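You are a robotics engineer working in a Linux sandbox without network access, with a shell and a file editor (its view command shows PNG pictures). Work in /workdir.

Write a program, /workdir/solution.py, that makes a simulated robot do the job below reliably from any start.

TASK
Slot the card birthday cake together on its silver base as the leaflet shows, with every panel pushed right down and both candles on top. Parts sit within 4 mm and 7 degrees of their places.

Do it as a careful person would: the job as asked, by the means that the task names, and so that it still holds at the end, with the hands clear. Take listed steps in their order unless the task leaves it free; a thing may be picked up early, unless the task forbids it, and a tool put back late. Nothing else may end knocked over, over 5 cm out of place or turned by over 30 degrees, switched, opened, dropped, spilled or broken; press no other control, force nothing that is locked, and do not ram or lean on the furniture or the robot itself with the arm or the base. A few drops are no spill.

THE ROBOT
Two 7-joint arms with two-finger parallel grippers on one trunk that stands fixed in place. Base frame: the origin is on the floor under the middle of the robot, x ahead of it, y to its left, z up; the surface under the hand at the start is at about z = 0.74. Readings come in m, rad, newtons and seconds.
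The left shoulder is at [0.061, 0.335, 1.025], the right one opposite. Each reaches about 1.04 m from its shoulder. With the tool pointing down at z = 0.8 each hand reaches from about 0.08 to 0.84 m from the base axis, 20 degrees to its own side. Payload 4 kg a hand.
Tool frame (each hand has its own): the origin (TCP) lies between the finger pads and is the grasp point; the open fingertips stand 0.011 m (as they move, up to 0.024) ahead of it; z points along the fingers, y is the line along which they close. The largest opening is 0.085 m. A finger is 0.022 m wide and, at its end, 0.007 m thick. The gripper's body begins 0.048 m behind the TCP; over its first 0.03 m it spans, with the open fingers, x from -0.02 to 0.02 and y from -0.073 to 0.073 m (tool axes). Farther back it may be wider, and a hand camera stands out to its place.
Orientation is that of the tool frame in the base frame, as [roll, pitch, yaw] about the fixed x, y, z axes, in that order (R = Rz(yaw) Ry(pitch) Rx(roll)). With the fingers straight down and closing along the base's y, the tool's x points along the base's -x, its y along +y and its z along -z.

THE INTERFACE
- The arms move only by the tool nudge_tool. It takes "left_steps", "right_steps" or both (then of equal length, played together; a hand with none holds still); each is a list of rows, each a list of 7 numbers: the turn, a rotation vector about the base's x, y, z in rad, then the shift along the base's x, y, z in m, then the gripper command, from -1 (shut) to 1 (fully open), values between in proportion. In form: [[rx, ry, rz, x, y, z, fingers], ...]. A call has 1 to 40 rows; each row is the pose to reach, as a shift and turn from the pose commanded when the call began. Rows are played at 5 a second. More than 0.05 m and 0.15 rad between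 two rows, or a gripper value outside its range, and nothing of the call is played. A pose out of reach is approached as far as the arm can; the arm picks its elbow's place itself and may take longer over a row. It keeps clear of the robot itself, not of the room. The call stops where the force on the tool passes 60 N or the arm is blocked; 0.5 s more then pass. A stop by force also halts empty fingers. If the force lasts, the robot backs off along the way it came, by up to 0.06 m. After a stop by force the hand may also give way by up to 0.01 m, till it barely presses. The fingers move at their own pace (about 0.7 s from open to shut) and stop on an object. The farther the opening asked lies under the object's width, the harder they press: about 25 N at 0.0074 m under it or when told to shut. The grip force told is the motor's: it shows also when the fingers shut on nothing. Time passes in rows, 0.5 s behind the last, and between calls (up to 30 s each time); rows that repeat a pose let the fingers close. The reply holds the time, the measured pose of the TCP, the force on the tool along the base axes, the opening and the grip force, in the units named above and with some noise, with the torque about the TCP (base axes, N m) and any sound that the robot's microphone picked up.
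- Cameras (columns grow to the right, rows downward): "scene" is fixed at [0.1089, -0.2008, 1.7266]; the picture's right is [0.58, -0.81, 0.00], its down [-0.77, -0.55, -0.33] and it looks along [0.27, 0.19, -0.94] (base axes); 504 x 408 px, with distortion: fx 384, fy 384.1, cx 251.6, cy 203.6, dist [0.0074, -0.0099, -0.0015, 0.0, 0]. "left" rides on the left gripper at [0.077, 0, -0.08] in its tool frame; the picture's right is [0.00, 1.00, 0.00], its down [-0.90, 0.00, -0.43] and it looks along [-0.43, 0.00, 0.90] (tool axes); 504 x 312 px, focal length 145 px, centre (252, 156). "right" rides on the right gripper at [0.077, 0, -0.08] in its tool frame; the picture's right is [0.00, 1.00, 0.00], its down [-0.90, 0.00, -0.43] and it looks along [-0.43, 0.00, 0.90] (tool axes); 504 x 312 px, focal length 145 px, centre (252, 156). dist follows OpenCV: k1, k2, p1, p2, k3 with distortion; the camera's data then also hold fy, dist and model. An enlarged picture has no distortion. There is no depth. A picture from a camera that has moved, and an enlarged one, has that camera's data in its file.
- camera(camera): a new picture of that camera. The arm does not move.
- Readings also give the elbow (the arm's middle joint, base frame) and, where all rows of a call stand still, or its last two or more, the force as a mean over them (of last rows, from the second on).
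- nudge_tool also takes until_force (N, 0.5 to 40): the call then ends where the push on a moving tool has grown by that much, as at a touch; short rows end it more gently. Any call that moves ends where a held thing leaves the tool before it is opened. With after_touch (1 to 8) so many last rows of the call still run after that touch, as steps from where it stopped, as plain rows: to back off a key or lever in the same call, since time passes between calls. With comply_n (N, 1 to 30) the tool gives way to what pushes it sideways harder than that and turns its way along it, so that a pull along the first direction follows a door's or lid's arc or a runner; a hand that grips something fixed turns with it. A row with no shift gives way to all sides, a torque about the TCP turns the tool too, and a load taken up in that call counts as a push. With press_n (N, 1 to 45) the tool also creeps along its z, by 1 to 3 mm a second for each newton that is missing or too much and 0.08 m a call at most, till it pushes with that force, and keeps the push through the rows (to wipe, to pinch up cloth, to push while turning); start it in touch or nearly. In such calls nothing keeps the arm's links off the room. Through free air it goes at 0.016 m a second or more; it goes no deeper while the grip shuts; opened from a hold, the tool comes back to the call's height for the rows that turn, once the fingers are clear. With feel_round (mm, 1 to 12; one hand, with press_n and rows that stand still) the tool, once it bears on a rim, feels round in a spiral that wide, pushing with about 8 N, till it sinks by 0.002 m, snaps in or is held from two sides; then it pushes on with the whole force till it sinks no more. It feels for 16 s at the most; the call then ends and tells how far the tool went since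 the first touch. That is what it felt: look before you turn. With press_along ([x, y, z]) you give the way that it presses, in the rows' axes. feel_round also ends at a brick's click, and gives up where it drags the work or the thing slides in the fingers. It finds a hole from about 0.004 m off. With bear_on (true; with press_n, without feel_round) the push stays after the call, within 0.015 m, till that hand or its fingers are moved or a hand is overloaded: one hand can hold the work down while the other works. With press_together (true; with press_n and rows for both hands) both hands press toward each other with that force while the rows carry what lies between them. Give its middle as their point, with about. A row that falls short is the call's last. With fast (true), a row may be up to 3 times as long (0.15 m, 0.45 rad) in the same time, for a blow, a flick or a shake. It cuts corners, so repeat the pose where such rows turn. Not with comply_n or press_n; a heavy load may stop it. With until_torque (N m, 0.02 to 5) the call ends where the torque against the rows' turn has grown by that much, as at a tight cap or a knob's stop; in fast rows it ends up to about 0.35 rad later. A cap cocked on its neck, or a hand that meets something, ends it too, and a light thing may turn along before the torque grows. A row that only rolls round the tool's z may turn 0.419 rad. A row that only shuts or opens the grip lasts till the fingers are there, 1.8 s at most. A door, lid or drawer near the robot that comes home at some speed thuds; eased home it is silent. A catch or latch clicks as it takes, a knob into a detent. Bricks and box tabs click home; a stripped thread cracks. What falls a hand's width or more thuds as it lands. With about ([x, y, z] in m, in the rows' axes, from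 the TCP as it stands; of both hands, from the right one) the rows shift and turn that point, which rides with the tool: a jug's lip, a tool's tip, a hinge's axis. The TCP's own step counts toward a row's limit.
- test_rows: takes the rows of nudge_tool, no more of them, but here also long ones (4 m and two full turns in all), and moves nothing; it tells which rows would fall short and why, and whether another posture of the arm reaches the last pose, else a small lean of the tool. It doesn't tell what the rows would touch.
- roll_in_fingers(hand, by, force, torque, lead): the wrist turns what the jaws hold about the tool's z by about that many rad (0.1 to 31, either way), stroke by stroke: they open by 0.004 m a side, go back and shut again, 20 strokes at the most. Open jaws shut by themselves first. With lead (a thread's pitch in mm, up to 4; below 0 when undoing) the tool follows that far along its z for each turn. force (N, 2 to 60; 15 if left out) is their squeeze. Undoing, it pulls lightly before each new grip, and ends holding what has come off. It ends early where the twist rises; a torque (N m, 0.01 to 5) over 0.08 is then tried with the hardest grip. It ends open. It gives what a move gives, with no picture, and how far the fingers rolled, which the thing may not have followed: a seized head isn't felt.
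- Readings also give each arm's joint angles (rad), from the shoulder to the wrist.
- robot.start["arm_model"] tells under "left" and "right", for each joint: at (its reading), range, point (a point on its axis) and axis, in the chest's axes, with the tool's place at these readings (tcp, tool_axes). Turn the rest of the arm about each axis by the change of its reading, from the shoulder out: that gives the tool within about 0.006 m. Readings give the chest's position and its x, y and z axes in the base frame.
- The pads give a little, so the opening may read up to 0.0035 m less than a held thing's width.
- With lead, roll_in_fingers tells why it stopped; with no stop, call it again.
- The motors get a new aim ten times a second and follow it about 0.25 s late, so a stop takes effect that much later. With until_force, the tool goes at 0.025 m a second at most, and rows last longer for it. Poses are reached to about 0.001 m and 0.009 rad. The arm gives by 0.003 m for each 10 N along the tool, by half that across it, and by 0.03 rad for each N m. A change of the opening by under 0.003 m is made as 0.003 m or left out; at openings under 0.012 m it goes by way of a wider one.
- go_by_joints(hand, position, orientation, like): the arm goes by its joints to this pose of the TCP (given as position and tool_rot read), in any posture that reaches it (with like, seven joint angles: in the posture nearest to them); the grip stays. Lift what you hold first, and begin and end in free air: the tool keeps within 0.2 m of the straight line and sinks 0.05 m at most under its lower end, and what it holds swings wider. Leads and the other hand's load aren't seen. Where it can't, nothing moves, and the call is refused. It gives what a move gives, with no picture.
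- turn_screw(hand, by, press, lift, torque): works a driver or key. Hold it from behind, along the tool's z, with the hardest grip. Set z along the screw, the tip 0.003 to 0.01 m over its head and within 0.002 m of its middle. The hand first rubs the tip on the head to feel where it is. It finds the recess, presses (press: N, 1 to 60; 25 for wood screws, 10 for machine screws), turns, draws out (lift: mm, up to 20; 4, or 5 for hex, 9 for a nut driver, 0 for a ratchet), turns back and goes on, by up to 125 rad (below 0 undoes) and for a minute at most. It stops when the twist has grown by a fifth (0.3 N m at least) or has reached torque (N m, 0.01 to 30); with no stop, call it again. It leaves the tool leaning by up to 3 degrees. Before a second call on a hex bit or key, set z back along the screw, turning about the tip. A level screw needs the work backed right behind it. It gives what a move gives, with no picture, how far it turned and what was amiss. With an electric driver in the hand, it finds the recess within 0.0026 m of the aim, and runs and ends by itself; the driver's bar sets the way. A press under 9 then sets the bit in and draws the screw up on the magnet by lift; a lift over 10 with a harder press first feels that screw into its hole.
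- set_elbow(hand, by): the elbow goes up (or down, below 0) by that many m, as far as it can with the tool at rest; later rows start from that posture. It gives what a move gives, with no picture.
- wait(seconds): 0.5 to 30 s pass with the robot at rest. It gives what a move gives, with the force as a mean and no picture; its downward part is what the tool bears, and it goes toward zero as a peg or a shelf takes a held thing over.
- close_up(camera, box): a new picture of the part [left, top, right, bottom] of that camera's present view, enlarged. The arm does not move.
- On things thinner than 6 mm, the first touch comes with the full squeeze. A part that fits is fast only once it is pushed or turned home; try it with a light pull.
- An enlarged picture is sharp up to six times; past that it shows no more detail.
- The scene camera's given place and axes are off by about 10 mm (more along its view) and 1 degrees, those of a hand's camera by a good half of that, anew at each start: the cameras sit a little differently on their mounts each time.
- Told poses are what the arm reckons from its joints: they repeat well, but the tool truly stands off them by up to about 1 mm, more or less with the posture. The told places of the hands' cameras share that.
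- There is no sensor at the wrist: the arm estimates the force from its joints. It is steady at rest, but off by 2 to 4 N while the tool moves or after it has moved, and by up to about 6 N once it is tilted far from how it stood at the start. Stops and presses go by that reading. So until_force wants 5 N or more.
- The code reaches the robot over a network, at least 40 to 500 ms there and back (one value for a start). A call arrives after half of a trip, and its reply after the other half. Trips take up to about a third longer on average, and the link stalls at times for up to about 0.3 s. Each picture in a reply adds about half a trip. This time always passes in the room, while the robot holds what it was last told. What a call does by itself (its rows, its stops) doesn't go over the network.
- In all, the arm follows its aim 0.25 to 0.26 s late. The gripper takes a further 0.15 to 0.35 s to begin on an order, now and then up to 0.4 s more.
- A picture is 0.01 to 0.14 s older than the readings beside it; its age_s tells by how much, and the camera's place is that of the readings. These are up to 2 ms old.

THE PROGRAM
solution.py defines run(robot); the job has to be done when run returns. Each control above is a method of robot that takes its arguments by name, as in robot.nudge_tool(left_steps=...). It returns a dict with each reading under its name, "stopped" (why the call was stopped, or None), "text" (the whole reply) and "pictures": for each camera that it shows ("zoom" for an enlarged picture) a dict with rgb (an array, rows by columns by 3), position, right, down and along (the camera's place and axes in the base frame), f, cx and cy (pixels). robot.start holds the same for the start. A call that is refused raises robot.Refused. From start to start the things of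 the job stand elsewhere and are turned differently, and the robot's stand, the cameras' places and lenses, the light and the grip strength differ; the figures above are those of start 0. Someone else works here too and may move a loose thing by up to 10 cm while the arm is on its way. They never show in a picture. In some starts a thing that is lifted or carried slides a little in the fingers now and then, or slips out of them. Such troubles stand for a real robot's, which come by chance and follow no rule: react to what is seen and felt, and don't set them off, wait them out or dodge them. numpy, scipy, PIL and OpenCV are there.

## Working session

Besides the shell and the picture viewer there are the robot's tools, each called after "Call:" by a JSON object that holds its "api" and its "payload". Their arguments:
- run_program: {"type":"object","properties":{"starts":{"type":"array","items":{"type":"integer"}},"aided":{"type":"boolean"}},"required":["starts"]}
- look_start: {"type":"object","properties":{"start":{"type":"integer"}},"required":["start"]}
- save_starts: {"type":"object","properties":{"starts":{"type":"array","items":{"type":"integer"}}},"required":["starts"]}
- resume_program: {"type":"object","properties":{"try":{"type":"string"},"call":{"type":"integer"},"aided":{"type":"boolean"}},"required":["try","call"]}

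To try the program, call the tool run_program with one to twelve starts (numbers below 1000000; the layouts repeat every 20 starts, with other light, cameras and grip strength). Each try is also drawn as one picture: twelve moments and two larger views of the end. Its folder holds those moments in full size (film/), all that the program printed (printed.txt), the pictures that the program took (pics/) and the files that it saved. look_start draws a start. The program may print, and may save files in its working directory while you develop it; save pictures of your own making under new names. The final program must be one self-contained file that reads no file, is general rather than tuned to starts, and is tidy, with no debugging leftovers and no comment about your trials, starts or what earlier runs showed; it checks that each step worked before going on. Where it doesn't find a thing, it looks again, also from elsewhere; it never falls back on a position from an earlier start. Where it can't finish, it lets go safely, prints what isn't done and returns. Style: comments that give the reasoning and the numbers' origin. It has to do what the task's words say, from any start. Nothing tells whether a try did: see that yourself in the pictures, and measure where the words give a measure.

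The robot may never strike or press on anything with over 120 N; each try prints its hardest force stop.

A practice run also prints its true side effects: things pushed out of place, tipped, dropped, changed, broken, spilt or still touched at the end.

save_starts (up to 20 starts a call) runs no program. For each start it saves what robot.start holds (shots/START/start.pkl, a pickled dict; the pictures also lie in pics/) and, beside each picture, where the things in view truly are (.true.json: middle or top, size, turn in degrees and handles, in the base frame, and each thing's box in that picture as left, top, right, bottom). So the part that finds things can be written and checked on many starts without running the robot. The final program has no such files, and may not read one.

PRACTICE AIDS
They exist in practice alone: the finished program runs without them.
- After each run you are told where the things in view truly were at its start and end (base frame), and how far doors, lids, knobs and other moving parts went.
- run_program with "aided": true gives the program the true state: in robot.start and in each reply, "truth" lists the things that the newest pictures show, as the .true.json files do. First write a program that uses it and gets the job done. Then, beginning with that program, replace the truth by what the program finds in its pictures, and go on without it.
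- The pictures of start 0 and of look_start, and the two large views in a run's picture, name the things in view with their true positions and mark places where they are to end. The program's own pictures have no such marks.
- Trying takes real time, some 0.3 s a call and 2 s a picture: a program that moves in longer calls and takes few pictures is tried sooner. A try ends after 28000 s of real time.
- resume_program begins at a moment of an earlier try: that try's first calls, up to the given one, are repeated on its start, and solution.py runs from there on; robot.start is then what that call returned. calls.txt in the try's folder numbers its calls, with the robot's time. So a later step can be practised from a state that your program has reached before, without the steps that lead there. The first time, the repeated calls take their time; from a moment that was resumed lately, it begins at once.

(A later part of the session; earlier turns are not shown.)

View /workdir/view/a.png

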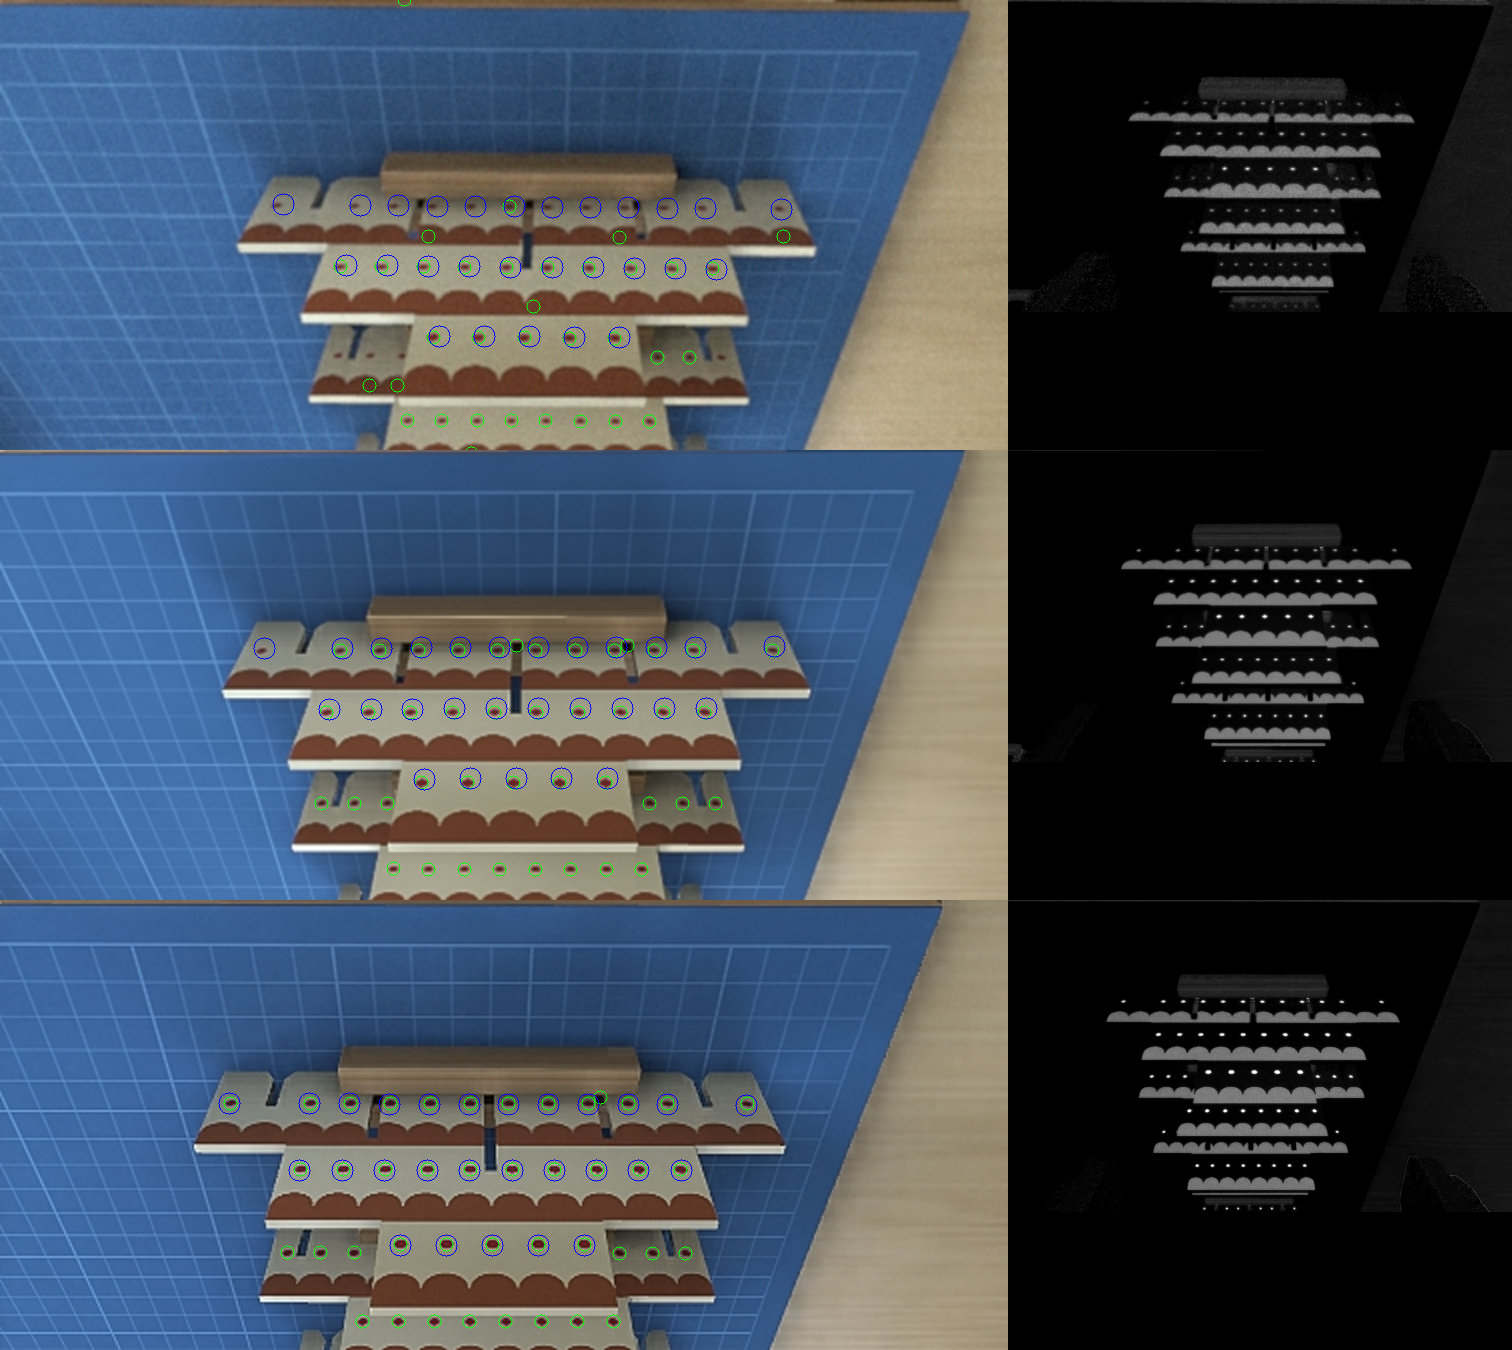

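```bash
cd /workdir && ls && cat build.sh && wc -l src/*.py dev/*.py && cat src/a_head.py src/b_see.py
```

```text
build.sh
dev
old
pics
runs
shots
solution.py
src
start0
view
#!/bin/bash
# build.sh [dev]
cd /workdir
if [ "$1" = dev ]; then cat src/*.py dev/wrap.py > solution.py; else cat src/*.py > solution.py; fi
python -c "import ast;ast.parse(open('solution.py').read())" && wc -l solution.py
   167 src/a_head.py
   215 src/b_see.py
   180 src/c_parts.py
   121 src/d_hand.py
   304 src/e_job.py
    21 dev/e1.py
    14 dev/e10.py
   140 dev/e11.py
    27 dev/e12.py
    11 dev/e2.py
    57 dev/e3.py
    66 dev/e4.py
    52 dev/e5.py
    26 dev/e6.py
    22 dev/e7.py
    78 dev/e8.py
    79 dev/e9.py
    24 dev/kin.py
    53 dev/lib0.py
     9 dev/rec.py
    33 dev/rect.py
    31 dev/rect2.py
    36 dev/rect3.py
    15 dev/replay.py
    12 dev/sheet.py
    18 dev/summ.py
    28 dev/t1.py
    20 dev/t2.py
     8 dev/t3.py
    43 dev/t4.py
    25 dev/t5.py
    27 dev/t6.py
    15 dev/t7.py
    63 dev/wrap.py
  2040 total
"""Slot the card birthday cake together on its silver base.

The leaflet's order: the five pink panels go into the base's slots, tallest first; the five
cream panels go crosswise into the pink ones; the two candles go on the tall pink panel.

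The slots leave 0.3 mm a side, far less than the cameras are mounted to, so each hand's camera
is first calibrated on the base. Then, part by part, one hand finds and takes the part, the
other hand's camera measures how it lies in the fingers, and the first hand feels it into its
place and pushes it down till the height shows that it is home.

Lengths are in m and angles in rad. Sizes of the kit were measured in close-up pictures.
"""
import itertools
from dataclasses import dataclass

import cv2
import numpy as np
from scipy import ndimage
from scipy.optimize import least_squares
from scipy.spatial import cKDTree
from scipy.spatial.transform import Rotation

MM = 0.001
QUARTER = np.pi / 2
X, Y, Z = np.eye(3)


class Trouble(Exception):
    """A step did not work."""


class Slipped(Trouble):
    """The part is no longer in the fingers."""


# ---------------------------------------------------------------------------------- geometry

def length(vector):
    return np.linalg.norm(vector, axis=-1)


def turn(vector):
    return Rotation.from_rotvec(vector).as_matrix()


def turn_between(R_from, R_to):
    return Rotation.from_matrix(R_to @ R_from.T).as_rotvec()


class Pose:
    """A rigid frame: its origin p and its axes, the columns of R. Calling it maps points."""

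    def __init__(self, p=(0, 0, 0), R=np.eye(3)):
        self.p, self.R = np.array(p, float), np.array(R, float)

    def __mul__(self, other):
        return Pose(self(other.p), self.R @ other.R)

    def __call__(self, points):
        return np.asarray(points) @ self.R.T + self.p

    def inverse(self):
        return Pose(-self.p @ self.R, self.R.T)

    def shifted(self, by):
        return Pose(self.p + by, self.R)

    def at_height(self, z):
        return self.shifted(Z * (z - self.p[2]))

    def varied(self, change):
        """This frame shifted by change[:3] and turned by change[3:], both in its own axes."""
        return self * Pose(change[:3], turn(change[3:]))

    @property
    def yaw(self):
        return np.arctan2(self.R[1, 0], self.R[0, 0])


def upright(p, yaw=0.0):
    return Pose(p, turn(Z * yaw))


def nearest_yaw(yaw, wanted):
    """The parts look the same after half a turn: the equal yaw that is nearest to the wanted."""
    return yaw + np.pi * round((wanted - yaw) / np.pi)


def grid(centre, half, step):
    """A level square of points round the centre; its rows go along x, its columns along y."""
    count = round(half / step)
    ticks = np.arange(-count, count + 1) * step
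    return np.asarray(centre) + ticks[:, None, None] * X + ticks[None, :, None] * Y


def corners(low, high):
    return np.array(list(itertools.product(*zip(low, high))))


# ----------------------------------------------------------------------------------- the kit
# The base's frame lies in the middle of its top, with the slots along its y. A part's frame
# has x along the card and z up; it lies in the middle of the edge that the part stands on
# (a pink panel's tab reaches below it).

TABLE = 0.74
BOARD_THICKNESS = 10 * MM
BASE_RADIUS, BASE_THICKNESS = 85 * MM, 12 * MM
SLOTS = np.array([0, 30, -30, 58, -58]) * MM      # in the leaflet's order; slits lie alike
SLOT_LENGTH, SLOT_WIDTH = 50.8 * MM, 2.6 * MM
CARD = 2 * MM
TAB = 9 * MM
HOLDER = 12 * MM                                  # height of the blocks that the parts wait in

TIER_TOPS = np.array([34, 62, 88]) * MM
DOT_HEIGHTS = np.array([15.5, 43.5, 69.5]) * MM
DOT_RADIUS = 1.35 * MM
# Width and number of printed dots of each tier, from the bottom up.
TALL = ((148 * MM, 14), (102 * MM, 10), (50 * MM, 5))
MEDIUM = ((135.3 * MM, 13), (82.5 * MM, 8))
LOW = ((91.9 * MM, 9),)

CANDLE_WIDTH, CANDLE_HEIGHT = 16 * MM, 54 * MM
CANDLE_BODY = 41 * MM                             # the teal part, under the flame
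NOTCH_OFFSET, NOTCH_SEAT = 15 * MM, 73 * MM       # where a candle's foot ends on the tall pink
NOTCH_CATCH = 7 * MM


@dataclass
class Part:
    name: str
    colour: str
    tiers: tuple
    width: float
    height: float
    tab: float
    place: Pose          # where it belongs, in the base's frame
    catch: float         # how far over that place it first meets its slot
    grip_along: float    # the fingers' place along the card
    grip_depth: float    # how far the fingertips reach down from its top

    def box(self, margin):
        """Corners of a box round the part, in its own frame."""
        half = self.width / 2 + margin
        return corners([-half, -margin, -self.tab - margin], [half, margin, self.height + margin])


def leaflet():
    """The twelve parts in the order of the leaflet's steps.

    Panels are held 11 or 12 mm deep, which keeps the fingers' wide knuckles over a taller
    neighbour. A cream panel is held 15 mm off its middle, where the 22 mm wide fingers pass
    between two pink ones. A candle is held by its body, with its lower half in view.
    """
    sizes = [("tall", TALL)] + 2 * [("medium", MEDIUM)] + 2 * [("low", LOW)]
    pinks, creams = [], []
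    for (size, tiers), offset in zip(sizes, SLOTS):
        width, height = tiers[0][0], TIER_TOPS[len(tiers) - 1]
        pinks.append(Part(f"{size} pink panel", "pink", tiers, width, height, TAB,
                          upright(X * offset, QUARTER), TAB, 0, 12 * MM))
        creams.append(Part(f"{size} cream panel", "cream", tiers, width, height, 0,
                           upright(Y * offset), height, 15 * MM, 11 * MM))
    candles = [Part("candle", "teal", (), CANDLE_WIDTH, CANDLE_HEIGHT, 0,
                    upright([0, side * NOTCH_OFFSET, NOTCH_SEAT]), NOTCH_CATCH, 0, 26 * MM)
               for side in (-1, 1)]
    return pinks + creams + candles


# ---------------------------------------------------------------------------------- pictures

class View:
    """A picture and the camera that took it; mount is the camera's error on its hand."""

    def __init__(self, picture, mount=Pose()):
        axes = np.array([picture[k] for k in ("right", "down", "along")], float).T
        self.told = Pose(picture["position"], Rotation.from_matrix(axes).as_matrix())
        self.camera = self.told * mount
        self.f = picture["f"]
        self.centre = np.array([picture["cx"], picture["cy"]]) - 0.5    # in pixel indices
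        self.rgb = np.asarray(picture["rgb"], np.float32)

    def project(self, points, camera=None):
        local = (camera or self.camera).inverse()(points)
        return self.centre + self.f * local[..., :2] / np.maximum(local[..., 2:], 1e-6)

    def rays(self, pixels):
        return np.insert((pixels - self.centre) / self.f, 2, 1, axis=-1)

    def onto_plane(self, pixels, point, normal):
        rays = self.rays(pixels) @ self.camera.R.T
        reach = ((point - self.camera.p) @ normal) / (rays @ normal)
        return self.camera.p + rays * reach[..., None]

    def sample(self, channel, points, outside=np.nan):
        """The channel's values where these points show."""
        u, v = np.moveaxis(self.project(points), -1, 0)
        return ndimage.map_coordinates(channel, [v, u], order=1, cval=outside)

    def ratio(self, a, b):
        """Log ratio of two colours, the same in light and shade; the 8 calms dark pixels."""
        a, b = (self.rgb[..., "rgb".index(name)] + 8 for name in (a, b))
        return np.log(a / b)

    def brightness(self):
        """Red light without the gamma, so that a blurred edge lies at half height."""
        return (self.rgb[..., 0] / 255) ** 2.2

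    def board(self):
        """1 on the blue board (blue over red: 0.7 and more), 0 on the rest (0.3 and less)."""
        return ramp(self.ratio("b", "r"), 0.4, 0.65)

    def pink(self):
        """Only the pink card has less green than both red and blue."""
        return ramp(np.minimum(self.ratio("r", "g"), self.ratio("b", "g")), 0.03, 0.13)

    def teal(self):
        """Green over the other two is 0.32 on a candle and 0.03 on the board; flames are red."""
        green = (self.ratio("g", "r") + self.ratio("g", "b")) / 2
        return ramp(green, 0.08, 0.28) * ramp(self.ratio("g", "r"), 0, 0.3)


def ramp(value, low, high):
    return np.clip((value - low) / (high - low), 0, 1)


def fit_pose(pose, misfit, freedom, noise=0.2):
    """Robust fit of misfits in mm; freedom is how far each of the six changes may go (0: not)."""
    free = np.flatnonzero(freedom)
    scale = np.asarray(freedom, float)[free]

    def varied(x):
        change = np.zeros(6)
        change[free] = x * scale
        return pose.varied(change)

    fit = least_squares(lambda x: np.r_[misfit(varied(x)), noise * x], np.zeros(len(free)),
                        loss="soft_l1", f_scale=noise)
    return varied(fit.x)


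@dataclass
class Edges:
    """Edge points of a flat thing (in its own frame) and the pixels where they were seen."""
    view: View
    points: np.ndarray
    normals: np.ndarray
    face: np.ndarray
    pixels: np.ndarray

    def misfit(self, pose, camera=None):
        """How far each edge lies from where the pose puts it, in mm."""
        camera = pose.inverse() * (camera or self.view.camera)
        rays = self.view.rays(self.pixels) @ camera.R.T
        reach = ((self.points - camera.p) @ self.face) / (rays @ self.face)
        seen = camera.p + rays * reach[:, None]
        return ((seen - self.points) * self.normals).sum(axis=1) / MM

    def agreeing(self, pose, within=0.5):
        return (abs(self.misfit(pose)) < within).sum()


def find_edges(view, channel, least, pose, outline, reach):
    """Look along each normal of the outline for the steepest fall, of at least that height."""
    points, normals, face = outline
    steps, step = np.linspace(-reach, reach, 41, retstep=True)
    profiles = view.sample(channel, pose(points[:, None] + normals[:, None] * steps[:, None]))
    blur = max(1.5, 0.4 * MM / step)              # about a pixel
    fall = ndimage.gaussian_filter1d(profiles, blur, axis=1, order=1, mode="nearest")
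    fall *= -blur * np.sqrt(2 * np.pi)            # a sharp step now reads as its height
    seen = np.isfinite(fall).all(axis=1)
    fall = np.nan_to_num(fall)
    best = fall.argmax(axis=1)
    seen &= (best > 0) & (best < len(steps) - 1) & (fall.max(axis=1) > least)
    before, peak, after = (fall[seen, best[seen] + k] for k in (-1, 0, 1))
    offset = steps[best[seen]] + step / 2 * (before - after) / (before - 2 * peak + after - 1e-9)
    pixels = view.project(pose(points[seen] + normals[seen] * offset[:, None]))
    return Edges(view, points[seen], normals[seen], face, pixels)


def fit_outline(view, channel, least, pose, outline, freedom, reaches):
    """Draw the pose onto the outline's edges, searching less widely each time."""
    for reach in reaches:
        edges = find_edges(view, channel, least, pose, outline, reach)
        if len(edges.points) >= 8:
            pose = fit_pose(pose, edges.misfit, freedom)
    return pose, edges


# -------------------------------------------------------------------------- seeing the base

BASE_BOX = corners([-0.1, -0.1, 0], [0.1, 0.1, 0])
BASE_CONTRAST = 0.04      # the shaded silver is still this much brighter than board and slots
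DISC_SCORE = 0.35         # an empty base scores about 0.9, one with panels on it 0.5


def base_outline(slots=()):
    """The rim (120 points) and these slots; normals point from the bright top into the dark."""
    angles = np.linspace(0, 2 * np.pi, 120, endpoint=False)
    normals = list(np.c_[np.cos(angles), np.sin(angles), 0 * angles])
    points = [normal * BASE_RADIUS for normal in normals]
    for x, side in itertools.product(slots, (-1, 1)):
        for y in np.linspace(-0.42, 0.42, 8) * SLOT_LENGTH:
            points.append([x + side * SLOT_WIDTH / 2, y, 0])
            normals.append(-side * X)
        points.append([x, side * SLOT_LENGTH / 2, 0])
        normals.append(-side * Y)
    return np.array(points), np.array(normals), Z


def spot_base(view, near, radius):
    """Middle of the best disc of the base's size with blue board all round it, and its score."""
    step, ring = 2 * MM, 16 * MM
    places = grid(near, radius + BASE_RADIUS + ring, step)
    board = view.sample(view.board(), places, outside=0.5)
    beyond = length(grid([0, 0, 0], BASE_RADIUS + ring, step)) - BASE_RADIUS
    outer, inner = (beyond > step) & (beyond < ring), (beyond < -step) & (beyond > -ring)
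    score = cv2.filter2D(board, -1, (outer / outer.sum() - inner / inner.sum()).astype(np.float32))
    best = np.unravel_index(score.argmax(), score.shape)
    return places[best], score[best]


def slot_yaw(view, base, slots):
    """The turn of the base, from where it is thought to be, at which its slots look darkest."""
    along = np.linspace(-0.4, 0.4, 9) * SLOT_LENGTH
    lines = (slots[:, None, None] * X + along[:, None] * Y).reshape(-1, 3)
    widened = ndimage.minimum_filter(view.brightness(), 5)
    yaws = np.radians(np.arange(-90, 90))
    light = [view.sample(widened, base(lines @ turn(Z * yaw).T), outside=1).mean() for yaw in yaws]
    return yaws[np.argmin(ndimage.gaussian_filter1d(light, 1.5, mode="wrap"))]


def empty_base_edges(view, near):
    """Rim and slots of the empty base in a picture from a camera that is not yet calibrated.

    Such a camera may be 0.02 m and 0.03 rad off, so all six changes are left free.
    """
    light = view.brightness()
    base = upright(spot_base(view, near.p, 0.03)[0], near.yaw)
    base, _ = fit_outline(view, light, BASE_CONTRAST, base, base_outline(),
                          [0.02, 0.02, 0.02, 0.01, 0.01, 0], [20 * MM, 8 * MM, 4 * MM, 2 * MM])
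    base = base.varied([0, 0, 0, 0, 0, slot_yaw(view, base, SLOTS)])
    base, edges = fit_outline(view, light, BASE_CONTRAST, base, base_outline(SLOTS),
                              [0.02, 0.02, 0.02, 0.03, 0.03, 0.03], [2.8 * MM, 1.4 * MM, 1.4 * MM])
    return upright(base.p, base.yaw), edges


def fit_mount(sightings, base):
    """The camera's mount and the level base that explain all the sightings, and the misfits."""
    def poses(x):
        return Pose().varied(x[:6]), base.varied([*x[6:9], 0, 0, x[9]])

    def misfit(x):
        mount, place = poses(x)
        return np.concatenate([edges.misfit(place, edges.view.told * mount) for edges in sightings])

    spread = np.repeat([0.01, 0.02], 3)           # how far mounts are said to be off
    fit = least_squares(lambda x: np.r_[misfit(x), 0.2 * x[:6] / spread], np.zeros(10),
                        loss="soft_l1", f_scale=0.2, x_scale=MM)
    return *poses(fit.x), misfit(fit.x)


def track_base(view, base, slots):
    """The base near its last place, by its rim and its empty slots; None if it isn't there.

    With all panels in, half of the rim's 120 points still show.
    """
    light = view.brightness()
    base, rim = fit_outline(view, light, BASE_CONTRAST, base, base_outline(),
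                            [5 * MM, 5 * MM, 0, 0, 0, 0], [5 * MM, 2 * MM])
    if rim.agreeing(base) < 35:
        return None
    if not len(slots):
        return base
    for turned in (0, slot_yaw(view, base, slots)):
        fitted, edges = fit_outline(view, light, BASE_CONTRAST, base.varied([0, 0, 0, 0, 0, turned]),
                                    base_outline(slots), [2 * MM, 2 * MM, 0, 0, 0, 0.02],
                                    [2 * MM, 1.4 * MM])
        on_slots = length(edges.points) < BASE_RADIUS - MM
        if (abs(edges.misfit(fitted)[on_slots]) < 0.5).sum() > 12 * len(slots):     # of 18 each
            return fitted
    return None
```

```bash
cd /workdir && cat src/c_parts.py src/d_hand.py
```

```text
# -------------------------------------------------------------------------- seeing the parts

def survey(view, base, part):
    """Rough poses of what may be this part on the board, the likeliest first.

    A candle is a teal patch. A panel is a long patch that is not blue, within the board's
    outline, and pink or not; its length tells its size well enough to sort by.
    """
    step = 1.5 * MM
    level = base.p + Z * (part.height / 2 - BASE_THICKNESS)
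    places = grid(level, 0.48, step)
    labels, count = ndimage.label(view.sample(view.board(), places, outside=0) > 0.5)
    if not count:
        return []
    largest = labels == 1 + np.bincount(labels.ravel())[1:].argmax()
    hull = cv2.convexHull(np.argwhere(largest.T))
    on_board = cv2.fillConvexPoly(np.zeros(labels.shape, np.uint8), hull, 1)
    on_board = ndimage.binary_erosion(on_board, iterations=4)
    # Whatever is seen through the space over the base belongs to the cake.
    sight = (view.camera.p - places) / (view.camera.p[2] - level[2])
    for height in np.linspace(0, NOTCH_SEAT + CANDLE_HEIGHT, 5):
        passes = places + sight * (base.p[2] + height - level[2])
        on_board &= length(passes[..., :2] - base.p[:2]) > BASE_RADIUS * (1 - 5 * height) + 5 * MM

    thing = view.teal() if part.colour == "teal" else 1 - view.board()
    labels, count = ndimage.label(on_board & (view.sample(thing, places, outside=0) > 0.5),
                                  np.ones((3, 3)))
    pink = view.sample(view.pink(), places, outside=0)
    found = []
    for label in 1 + np.flatnonzero(np.bincount(labels.ravel())[1:] * step ** 2 > 30 * MM ** 2):
        patch = labels == label
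        points = places[patch]
        way = np.linalg.eigh(np.cov(points.T))[1][:, -1]
        along = (points - points.mean(axis=0)) @ way
        middle = points.mean(axis=0) + way * (along.max() + along.min()) / 2
        foot = middle + Z * (part.tab - part.height / 2)
        if part.colour == "teal":
            found.append((-len(points), upright(foot, QUARTER)))
        elif np.ptp(along) > 0.6 * part.width and (pink[patch].mean() > 0.15) == (part.colour == "pink"):
            # Of two alike the farther goes first: that frees the nearer one's face to be seen.
            doubt = abs(np.ptp(along) - part.width) - 0.1 * middle[0]
            found.append((doubt, upright(foot, np.arctan2(way[1], way[0]))))
    return [pose for _, pose in sorted(found, key=lambda entry: entry[0])]


def dot_rows(part):
    """The panel's printed dots, tier by tier, less those that a slit cuts.

    Slits go half way through the height at their place: from above on pink panels, from below
    on cream ones.
    """
    widths = np.array([width for width, _ in part.tiers])
    slits = SLOTS[abs(SLOTS) < part.width / 2]
    slit_ends = np.array([TIER_TOPS[(widths > 2 * abs(x)).sum() - 1] / 2 for x in slits])
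    rows = []
    for (width, count), z in zip(part.tiers, DOT_HEIGHTS):
        cuts = z + DOT_RADIUS > slit_ends if part.colour == "pink" else z - DOT_RADIUS < slit_ends
        xs = (np.arange(count) - (count - 1) / 2) * width / count
        whole = (abs(xs[:, None] - slits[cuts]) > DOT_RADIUS + SLOT_WIDTH / 2).all(axis=1)
        rows.append(xs[whole, None] * X + z * Z)
    return rows


def find_dots(view, distance):
    """Pixels of small red blobs (by the Hessian's determinant), for dots at this distance."""
    sigma = max(1.0, 0.55 * DOT_RADIUS * view.f / distance)
    red, uu, vv, uv, du, dv = (ndimage.gaussian_filter(view.ratio("r", "g"), sigma, order=order)
                               for order in ((0, 0), (0, 2), (2, 0), (1, 1), (0, 1), (1, 0)))
    det = uu * vv - uv ** 2
    blob = np.sqrt(np.maximum(det, 0)) * sigma ** 2 * (uu < 0)
    peak = (red == ndimage.maximum_filter(red, 2 * int(sigma) + 3)) & (blob > 0.025) & (red > 0.2)
    v, u = np.nonzero(peak)
    step = np.c_[(uv * dv - vv * du)[peak], (uv * du - uu * dv)[peak]] / det[peak][:, None]
    return (np.c_[u, v] + step.clip(-1, 1))[np.argsort(-blob[peak])[:250]]


def match_panel(view, part, guess, normal, freedom, plausible):
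    """The panel's pose from its dots, or None. It may have moved square to the normal.

    Any two blobs that lie one pitch apart may be two neighbours in a row. The best few of the
    poses that follow are fitted. Both end dots must show, as a shift by a pitch fits the rest.
    """
    rows = dot_rows(part)
    model = np.vstack(rows)
    distance = length(guess(model.mean(axis=0)) - view.camera.p)
    pixels = find_dots(view, distance)
    trials = []
    for row in map(guess, rows):
        along, gaps = row[-1] - row[0], length(np.diff(row, axis=0))
        pitch = gaps.min()
        middles = ((row[1:] + row[:-1]) / 2)[gaps < 1.5 * pitch]
        seen = view.onto_plane(pixels, row[0], normal)
        for i, j in np.argwhere(abs(length(seen[:, None] - seen) - pitch) < 0.07 * pitch):
            way = seen[j] - seen[i]
            R = turn(normal * np.arctan2(np.cross(along, way) @ normal, along @ way))
            trials += [Pose((seen[i] + seen[j]) / 2 - R @ middle, R) * guess for middle in middles]
    trials = list(filter(plausible, trials))
    if not trials:
        return None
    tree, pixel_mm = cKDTree(pixels), distance / view.f / MM

    def nearest(points):
        """The distance in mm from each point to the nearest blob, and that blob."""
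        apart, index = tree.query(view.project(points))
        return apart * pixel_mm, pixels[index]

    doubts = nearest(np.array([pose(model) for pose in trials]))[0].clip(max=2.5).sum(axis=1)
    best, best_share = None, 0.7
    for pose in (trials[k] for k in np.argsort(doubts)[:6]):
        face = model + Y * CARD / 2 * np.sign(pose.inverse()(view.camera.p)[1])
        for limit in (2.5, 1.5, 0.8):
            apart, blobs = nearest(pose(face))
            hit = apart < limit
            pose = fit_pose(pose, lambda p: (view.project(p(face)) - blobs)[hit].ravel() * pixel_mm,
                            freedom, noise=0.1)
        hit = nearest(pose(face))[0] < 0.5
        if hit[0] and hit[len(rows[0]) - 1] and hit.mean() > best_share:
            best, best_share = pose, hit.mean()
    return best


def candle_outline(camera, low, high):
    """The silhouette of the teal body between two heights, for a camera in the candle's frame."""
    points, normals = [], []
    for side in (-1, 1):
        for z in np.linspace(low + 2 * MM, high - 2 * MM, 14):
            points.append([side * CANDLE_WIDTH / 2, 0, z])
            normals.append(side * X)
        for x in np.linspace(5, 7, 5) * MM:       # beside the slit below and the flame above
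            points.append([side * x, 0, low if low == 0 else high])
            normals.append(-Z if low == 0 else Z)
    points, normals = np.array(points), np.array(normals)
    # Where the camera sees the card's cut edge, the silhouette is that of the far face.
    edge_shows = ((camera - points) * normals).sum(axis=1) > 0
    points[:, 1] = np.where(edge_shows, -1, 1) * np.sign(camera[1]) * CARD / 2
    return points, normals, Y


def match_candle(view, guess, low, high, freedom):
    """The candle's pose from its teal body between two heights, or None.

    A coarse search over the free changes for teal inside the outline and none outside it
    starts the edge fit.
    """
    teal = view.teal()
    outline = points, normals, _ = candle_outline(guess.inverse()(view.camera.p), low, high)
    ticks = [np.linspace(-reach, reach, 15) if reach else [0] for reach in freedom]
    trials = [guess.varied(change) for change in itertools.product(*ticks)]
    inside, outside = (view.sample(teal, np.array([pose(points + normals * by) for pose in trials]), 0)
                       for by in (-2 * MM, 2 * MM))
    pose = trials[(inside - outside).sum(axis=1).argmax()]
    pose, edges = fit_outline(view, teal, 0.3, pose, outline, freedom, [3 * MM, 2 * MM])
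    return pose if edges.agreeing(pose, within=0.8) > 0.7 * len(points) else None


def match_standing(view, part, guess):
    """The pose of the part that stands upright within 0.04 m of the guess, or None."""
    if part.tiers:
        pose = match_panel(view, part, guess, Z, [3 * MM, 3 * MM, MM, 0.02, 0.01, 0.05],
                           lambda trial: length(trial.p - guess.p) < 0.04)
    else:
        places = grid(guess(Z * (HOLDER + CANDLE_BODY) / 2), 0.04, MM)
        teal = ndimage.gaussian_filter(view.sample(view.teal(), places, outside=0), 5)
        middle = Pose(places[np.unravel_index(teal.argmax(), teal.shape)], guess.R)
        pose = match_candle(view, middle.at_height(guess.p[2]), HOLDER + 4 * MM, CANDLE_BODY,
                            [6 * MM, 6 * MM, 0, 0, 0, 1.0])
    # The board's height is known better than the dots tell it.
    return pose and upright(pose(Z * part.height / 2), pose.yaw).at_height(guess.p[2])


def match_held(view, part, guess):
    """The pose of the held part, or None. It can only have slid between the pads' faces."""
    if part.tiers:
        return match_panel(view, part, guess, guess.R[:, 1], [0.01, MM, 0.01, 0.005, 0.1, 0.005],
                           lambda trial: length(trial.p - guess.p) < 0.04
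                           and length(turn_between(guess.R, trial.R)) < 0.4)
    return match_candle(view, guess, 0, CANDLE_HEIGHT - part.grip_depth - 2 * MM,
                        [12 * MM, 0, 12 * MM, 0, 0.3, 0])


# --------------------------------------------------------------------------------- the hands

SHOULDER = np.array([0.061, 0.335, 1.025])        # the left one
FINGERTIP = 24 * MM                               # shut fingertips ahead of the tool's origin
WRIST = 0.31                                      # the wrist behind it, from the arm's model
WRIST_NEAR, WRIST_FAR = 0.275, 0.69               # from the shoulder, short of the elbow's stops
WIDE, APPROACH, RELEASE, SHUT = 85 * MM, 22 * MM, 14 * MM, 0.0      # openings
ROW_SHIFT, ROW_TURN, ROWS = 0.048, 0.145, 40      # just within what nudge_tool takes


def pointing_down(p, yaw=0.0, lean=0.0):
    """A tool pose; the lean tips the fingers the way that the camera looks."""
    return Pose(p, turn(Z * yaw) @ turn(-Y * lean) @ np.diag([-1, 1, -1]))


class Hand:
    """One arm with its gripper and camera.

    The last joint is in the middle of its range at a yaw of half a turn, so the hands work
    within about a quarter turn of that. Turning further (towards inward) swings the elbow in,
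    away from the room's walls.
    """

    def __init__(self, robot, name):
        self.robot, self.name = robot, name
        self.side = 1 if name == "left" else -1
        self.neutral, self.inward = self.side * 2 * QUARTER, self.side * 3 * QUARTER
        self.shoulder = SHOULDER * [1, self.side, 1]
        self.read(robot.start)
        self.aim = self.pose                      # the pose that rows count from
        self.opening = WIDE
        self.held = None                          # the held part's frame in the tool's
        self.lens = View(robot.start["pictures"][name])
        self.camera = self.pose.inverse() * self.lens.told
        self.mount = Pose()

    def read(self, reply):
        R = Rotation.from_euler("xyz", reply[self.name + "_tool_rot"]).as_matrix()
        self.pose = Pose(reply[self.name + "_position"], R)
        self.width = reply[self.name + "_width"]

    def reach(self, tool):
        """Distance from the shoulder to the wrist."""
        return length(tool(-Z * WRIST) - self.shoulder)

    def look(self, points=None):
        """A picture, enlarged round the points if there are any."""
        if points is None:
            picture = self.robot.camera(camera=self.name)["pictures"][self.name]
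        else:
            size = np.array(self.lens.rgb.shape[1::-1])
            pixels = self.lens.project(points, self.pose * self.camera * self.mount)
            low = np.clip(pixels.min(axis=0), 0, size - 20)
            high = np.clip(pixels.max(axis=0), low + 20, size)
            box = np.r_[low, high].tolist()
            picture = self.robot.close_up(camera=self.name, box=box)["pictures"]["zoom"]
        return View(picture, self.mount)

    def play(self, poses, **options):
        """Play these poses as rows; returns why the arm stopped, if it did."""
        for first in range(0, len(poses), ROWS):
            chunk = poses[first:first + ROWS]
            rows = np.array([[*turn_between(self.aim.R, pose.R), *(pose.p - self.aim.p),
                              2 * self.opening / WIDE - 1] for pose in chunk])
            reply = self.robot.nudge_tool(**{self.name + "_steps": rows.tolist()}, **options)
            self.read(reply)
            self.aim = self.pose if reply["stopped"] else chunk[-1]
            if self.held and self.width < CARD / 2:
                self.held = None
                raise Slipped("it slipped out of the fingers")
            if reply["stopped"]:
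                return reply["stopped"]
        return None

    def way(self, targets, step):
        """Rows along straight legs through the targets, and one more to come to rest."""
        poses = [self.aim]
        for target in targets:
            start = poses[-1]
            shift, rotation = target.p - start.p, turn_between(start.R, target.R)
            count = int(max(length(shift) / step, length(rotation) / ROW_TURN)) + 1
            poses += [Pose(start.p + shift * share, turn(rotation * share) @ start.R)
                      for share in np.arange(1, count + 1) / count]
        return poses[1:] + poses[-1:]

    def move(self, *targets, step=ROW_SHIFT, opening=None):
        """Go through free air, and check that the hand got there."""
        if opening is not None:
            self.opening = opening
        stopped = self.play(self.way(targets, step))
        off, self.aim = length(self.pose.p - targets[-1].p), self.pose
        if stopped or off > 6 * MM:
            raise Trouble(f"the {self.name} hand did not get there: {stopped or 'out of reach'}")

    def push(self, target, step):
        """Go down till the target or a push of 10 N; returns how far over the target it ended."""
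        self.play(self.way([target], step), until_force=10)
        return self.pose.p[2] - target.p[2]

    def set_fingers(self, opening):
        self.opening = opening
        self.play([self.aim])

    def rise_to(self, z):
        """The pose straight above, as the first leg of a move; no lower than the hand is."""
        return self.aim.at_height(max(z, self.aim.p[2]))

    def unwind(self, p):
        """Go there by the joints, into a plain elbow-up posture.

        Rows leave the elbow to drift a little with each round trip, till a joint is at its end.
        """
        tool = pointing_down(p, self.neutral)
        bearing = np.arctan2(*(tool.p - self.shoulder)[1::-1])
        self.read(self.robot.go_by_joints(
            hand=self.name, position=tool.p.tolist(),
            orientation=Rotation.from_matrix(tool.R).as_euler("xyz").tolist(),
            like=[-self.side * bearing, 0.3, 0, 1.6, 0, 1.3, 0]))
        self.aim = self.pose
```

```bash
cd /workdir && cat src/e_job.py
```

```text
# ----------------------------------------------------------------------------------- the job
# Heights count from the base's top. The tallest things are the panels (0.088) and, at the very
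# end, the candles on them (0.127).

CARRY = 0.11              # a carried panel's lowest point
CARRY_CANDLE = 0.145
LOOK = 0.13               # the tool while it looks at a standing part
TRAVEL = 0.2              # the empty tool
OVERVIEW = 0.3
HOME = 1.5 * MM           # touch tells a height to 0.6 mm, the cameras to 0.9 mm


class Job:
    def __init__(self, robot):
        self.robot = robot
        self.hands = [Hand(robot, "left"), Hand(robot, "right")]    # the worker, the watcher
        self.base = None
        self.todo = leaflet()
        self.emptied = []         # where the parts that are on the cake were taken from

    @property
    def worker(self):
        return self.hands[0]

    @property
    def watcher(self):
        return self.hands[1]

    def over_base(self, x, y, z):
        return self.base.p + [x, y, z]

    def do(self):
        self.find_base()
        self.calibrate(self.worker)
        self.go_aside(self.worker)
        self.calibrate(self.watcher)
        while self.todo:
            self.add(self.todo[0])
            self.todo.pop(0)

    # ---- the base and the cameras

    def find_base(self):
        """Look for the base from beside the table's middle, then from nearer and farther."""
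        for x in (0.45, 0.35, 0.55):
            for hand in self.hands:
                hand.unwind([x, hand.side * 0.3, TABLE + 0.34])
            middle = [0.5, 0, TABLE + BOARD_THICKNESS + BASE_THICKNESS]
            scene = View(self.robot.camera(camera="scene")["pictures"]["scene"])
            spots = [spot_base(view, middle, 0.35) for view in [scene] + [h.look() for h in self.hands]]
            place, score = max(spots, key=lambda spot: spot[1])
            if score > DISC_SCORE:
                self.base = upright(place)
                return
        raise Trouble("the base is nowhere to be seen")

    def respot_base(self, hand):
        """Find the base anew in a whole picture: it is loose, and may have been moved."""
        place, score = spot_base(hand.look(), self.base.p, 0.15)
        if score > DISC_SCORE:
            self.base = Pose(place, self.base.R)

    def calibrate(self, hand):
        """Find how the hand's camera really sits, and the base with it.

        Three views half a turn apart in all swing the camera round the tool's axis, which
        shows where that axis is. A fourth, slanted one from aside fixes the heights.
        """
        for _ in range(3):
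            hand.move(pointing_down(self.over_base(0, 0, TRAVEL), hand.neutral))
            self.respot_base(hand)
            sightings = []
            for quarters in (1, 2, 3):
                hand.move(pointing_down(self.over_base(0, 0, 0.11), hand.side * quarters * QUARTER))
                seen, edges = empty_base_edges(hand.look(self.base(BASE_BOX * 1.1)), self.base)
                self.base = seen.at_height(self.base.p[2])
                sightings.append(edges)
            self.watch(hand)
            sightings.append(empty_base_edges(hand.look(self.base(BASE_BOX * 1.1)), self.base)[1])
            mount, base, misfit = fit_mount(sightings, self.base)
            # A view has 210 edge points; those of a good fit lie within about 0.15 mm.
            if min(len(edges.points) for edges in sightings) > 80 and np.mean(abs(misfit) < 0.5) > 0.85:
                hand.mount, self.base = mount, base
                return
        raise Trouble(f"the {hand.name} camera's views of the base do not agree")

    def go_aside(self, hand, ahead=0.0):
        """Go high over the hand's half of the board, well clear of the other hand."""
        if hand.aim.p[2] < self.base.p[2] + TRAVEL - 0.01:
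            hand.move(hand.rise_to(self.base.p[2] + TRAVEL))
        hand.unwind(self.over_base(ahead, hand.side * 0.29, OVERVIEW))

    def watch(self, hand):
        """Stand beside the base, looking across it with the fingers out of the picture."""
        post = pointing_down(self.over_base(0, hand.side * 0.21, 0.23), hand.inward, lean=0.7)
        if length(hand.aim.p - post.p) > 0.015:
            hand.move(hand.rise_to(self.base.p[2] + TRAVEL), post, opening=WIDE)

    def see_base(self, slots=()):
        """Measure the base with the worker's camera, which shares the errors of its arm."""
        hand = self.worker
        base = track_base(hand.look(self.base(BASE_BOX)), self.base, slots)
        if base is None:
            self.respot_base(hand)
            base = track_base(hand.look(self.base(BASE_BOX)), self.base, slots)
        if base is None:
            raise Trouble("the base is not in view")
        self.base = base

    # ---- finding and taking a part

    def find(self, part):
        """Where the part stands; the hand on whose side that is becomes the worker."""
        for ahead, swing in ((0, 0), (-0.06, 0.35), (0.04, -0.35)):
            for _ in self.hands:
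                hand = self.worker
                self.go_aside(hand, ahead)
                half = corners([-0.22, -hand.side * 0.1, 0], [0.2, hand.side * 0.45, 0])
                guesses = survey(hand.look(self.base.p + half), self.base, part)
                # An empty holder looks much like a small panel, so those come last.
                guesses.sort(key=lambda guess: any(length(guess.p - p) < 0.025 for p in self.emptied))
                for guess in guesses:
                    if hand.side * (guess.p[1] - self.base.p[1]) > -0.12:
                        pose = self.look_closely(part, guess, swing)
                        if pose:
                            return pose
                self.hands.reverse()
        raise Trouble("it was not found standing on the board")

    def look_closely(self, part, guess, swing):
        """Look at the part's face, about 35 degrees from above, from beyond it."""
        hand = self.worker
        yaw = nearest_yaw(guess.yaw + QUARTER, hand.neutral) + swing
        for lean in np.linspace(0.3, 0, 7):       # upright enough to be within reach
            spot = upright(guess.p, yaw)(-X * lean / 15)
            tool = pointing_down(spot, yaw, lean).at_height(self.base.p[2] + LOOK)
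            if hand.reach(tool) < WRIST_FAR:
                break
        travel = self.base.p[2] + TRAVEL
        hand.move(hand.rise_to(travel), tool.at_height(travel), tool, opening=WIDE)
        return match_standing(hand.look(guess(part.box(15 * MM))), part, guess)

    def grip_pose(self, part, pose):
        """The tool's pose to take the part that stands there."""
        hand = self.worker

        def tool(along, lean):
            tips = [along, 0, part.height - part.grip_depth]
            return pose * pointing_down(tips, lean=lean) * Pose(-Z * FINGERTIP)

        if hand.reach(tool(part.grip_along, 0)) > WRIST_NEAR:
            return tool(part.grip_along, 0)
        # Too near the shoulder: take it towards the end (45 mm out clears the crossing panel
        # at 30 mm) and lean the wrist away along the card.
        away = np.sign((pose.p - hand.shoulder) @ pose.R[:, 0])
        along = away * min(45 * MM, part.width / 2) if part.tiers else 0
        for lean in np.linspace(0, 0.35, 15):
            if hand.reach(tool(along, -away * lean)) > WRIST_NEAR:
                break
        return tool(along, -away * lean)

    def take(self, part, pose):
        """Grip the part by its faces and draw it straight up; False if the grip failed."""
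        hand = self.worker
        tool = self.grip_pose(part, pose)
        over = tool.at_height(self.base.p[2] + LOOK)
        hand.move(hand.rise_to(over.p[2]), over, tool.shifted(Z * 0.025), opening=APPROACH)
        if hand.push(tool, step=5 * MM) < 3 * MM:
            hand.set_fingers(SHUT)
            if CARD / 2 < hand.width < 2 * CARD:
                self.note_hold(pose)
                hand.move(hand.aim.shifted(Z * 0.02), step=0.01)
                return True
        self.let_go()
        return False

    def note_hold(self, pose):
        """Note where the part lies in the fingers. The pads hold it square and in their middle."""
        held = self.worker.pose.inverse() * pose
        self.worker.held = Pose(held.p * [1, 0, 1], turn(np.cross(held.R[:, 1], Y)) @ held.R)

    # ---- putting it in

    def holding_at(self, pose):
        """The tool's pose that brings the held part to this pose."""
        return pose * self.worker.held.inverse()

    def inspect(self, part):
        """Show the part's face to the watcher over the base: it may have slid in the fingers."""
        hand = self.worker
        for higher in (0, 0.015, 0.03):
            z = self.base.p[2] + (CARRY + part.tab if part.tiers else CARRY_CANDLE) + higher
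            hand.move(self.holding_at((hand.aim * hand.held).at_height(z)),
                      self.holding_at(upright(self.base.p, hand.neutral).at_height(z)))
            self.watch(self.watcher)
            guess = hand.pose * hand.held
            pose = match_held(self.watcher.look(guess(part.box(15 * MM))), part, guess)
            if pose:
                self.note_hold(pose)
                return

    def seat(self, part):
        """The part's place on the base, turned the way round that suits the wrist."""
        place = self.base * part.place
        return upright(place.p, nearest_yaw(place.yaw, self.worker.side * 2.5 * QUARTER))

    def slot_in(self, part):
        """Bring the part over its place and lower it in; returns how high it ended, if in."""
        hand = self.worker
        shown = hand.aim * hand.held
        if part.colour == "pink":
            # From high over the middle, along the slots, all the empty outer ones are in view.
            hand.move(self.holding_at(Pose(shown.p, self.seat(part).R)))
            slots = np.array([other.place.p[0] for other in self.todo if other.colour == "pink"])
            self.see_base(slots[slots != 0])
        else:
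            self.see_base()
        seat = self.seat(part)
        hand.move(self.holding_at(seat.at_height(shown.p[2])),
                  self.holding_at(seat.shifted(Z * (part.catch + 10 * MM))), step=0.03)
        self.see_base()
        return self.lower(self.seat(part), part.catch)

    def lower(self, seat, catch):
        """Feel the held part into its slot and lower it till it bears; returns how high that is.

        The slot takes it within about 0.4 mm across, and the aim is good to about 1 mm. So it
        taps, each time at the likeliest offset that has not yet been found blocked.
        """
        hand = self.worker
        offsets = np.linspace(-2.5, 2.5, 101) * MM
        chance = np.exp(-(offsets / MM) ** 2 / 2)
        for _ in range(10):
            line = seat.shifted(seat.R[:, 1] * offsets[chance.argmax()])
            hand.push(self.holding_at(line.shifted(Z * (catch + 3 * MM))), step=5 * MM)
            if hand.push(self.holding_at(line.shifted(Z * (catch - 4 * MM))), step=4 * MM) < 2 * MM:
                return hand.push(self.holding_at(line.shifted(-Z * 5 * MM)), step=5 * MM) - 5 * MM
            tapped = (seat.inverse() * hand.pose * hand.held).p[1]
            chance *= 1 - 0.9 * np.exp(-((offsets - tapped) / (0.35 * MM)) ** 2)
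        return np.inf

    def let_go(self):
        """Take the push off, open just enough, and draw the fingers straight up."""
        hand = self.worker
        hand.held = None
        hand.play([hand.pose])
        hand.set_fingers(max(RELEASE, hand.opening))
        hand.move(hand.aim.shifted(Z * 0.035), step=0.02)

    def press_down(self, part):
        """Push on the panel's top edge with the shut fingertips; returns how proud it stands."""
        hand = self.worker
        tips = pointing_down([part.grip_along, 0, part.height])
        tool = self.seat(part) * tips * Pose(-Z * FINGERTIP)
        hand.move(tool.shifted(Z * 0.035), opening=SHUT)
        proud = hand.push(tool.shifted(-Z * 6 * MM), step=5 * MM) - 6 * MM
        hand.move(tool.shifted(Z * 0.035))
        return proud

    def put_in(self, part):
        """Bring the held part home, and let go of it."""
        for _ in range(4):
            self.inspect(part)
            height = self.slot_in(part)
            if abs(height) < HOME:
                self.let_go()
                return
            if part.tiers and -3 * MM < height < 8 * MM:
                # It is in, but stands proud or slid since it was seen: its top edge tells.
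                self.let_go()
                if abs(self.press_down(part)) > 2.5 * MM:
                    raise Trouble("it does not sit right down")
                return
        raise Trouble("it would not go into its place")

    def add(self, part):
        """Put one part on the cake."""
        for _ in range(5):
            pose = self.find(part)
            self.watch(self.watcher)
            wanted = self.worker.side * (2.5 if part.tiers else 1.5) * QUARTER
            pose = upright(pose.p, nearest_yaw(pose.yaw, wanted))
            try:
                if self.take(part, pose):
                    self.put_in(part)
                    self.emptied.append(pose.p)
                    return
            except Slipped:
                pass
        raise Trouble("the fingers did not get a lasting hold of it")

    def finish(self):
        for hand in self.hands:
            self.go_aside(hand)


def run(robot):
    job = Job(robot)
    try:
        job.do()
        job.finish()
    except (Trouble, robot.Refused) as trouble:
        print(f"Stopped: {trouble}.")
    print("Not done: " + ", ".join(part.name for part in job.todo) if job.todo else "The cake is built.")
```

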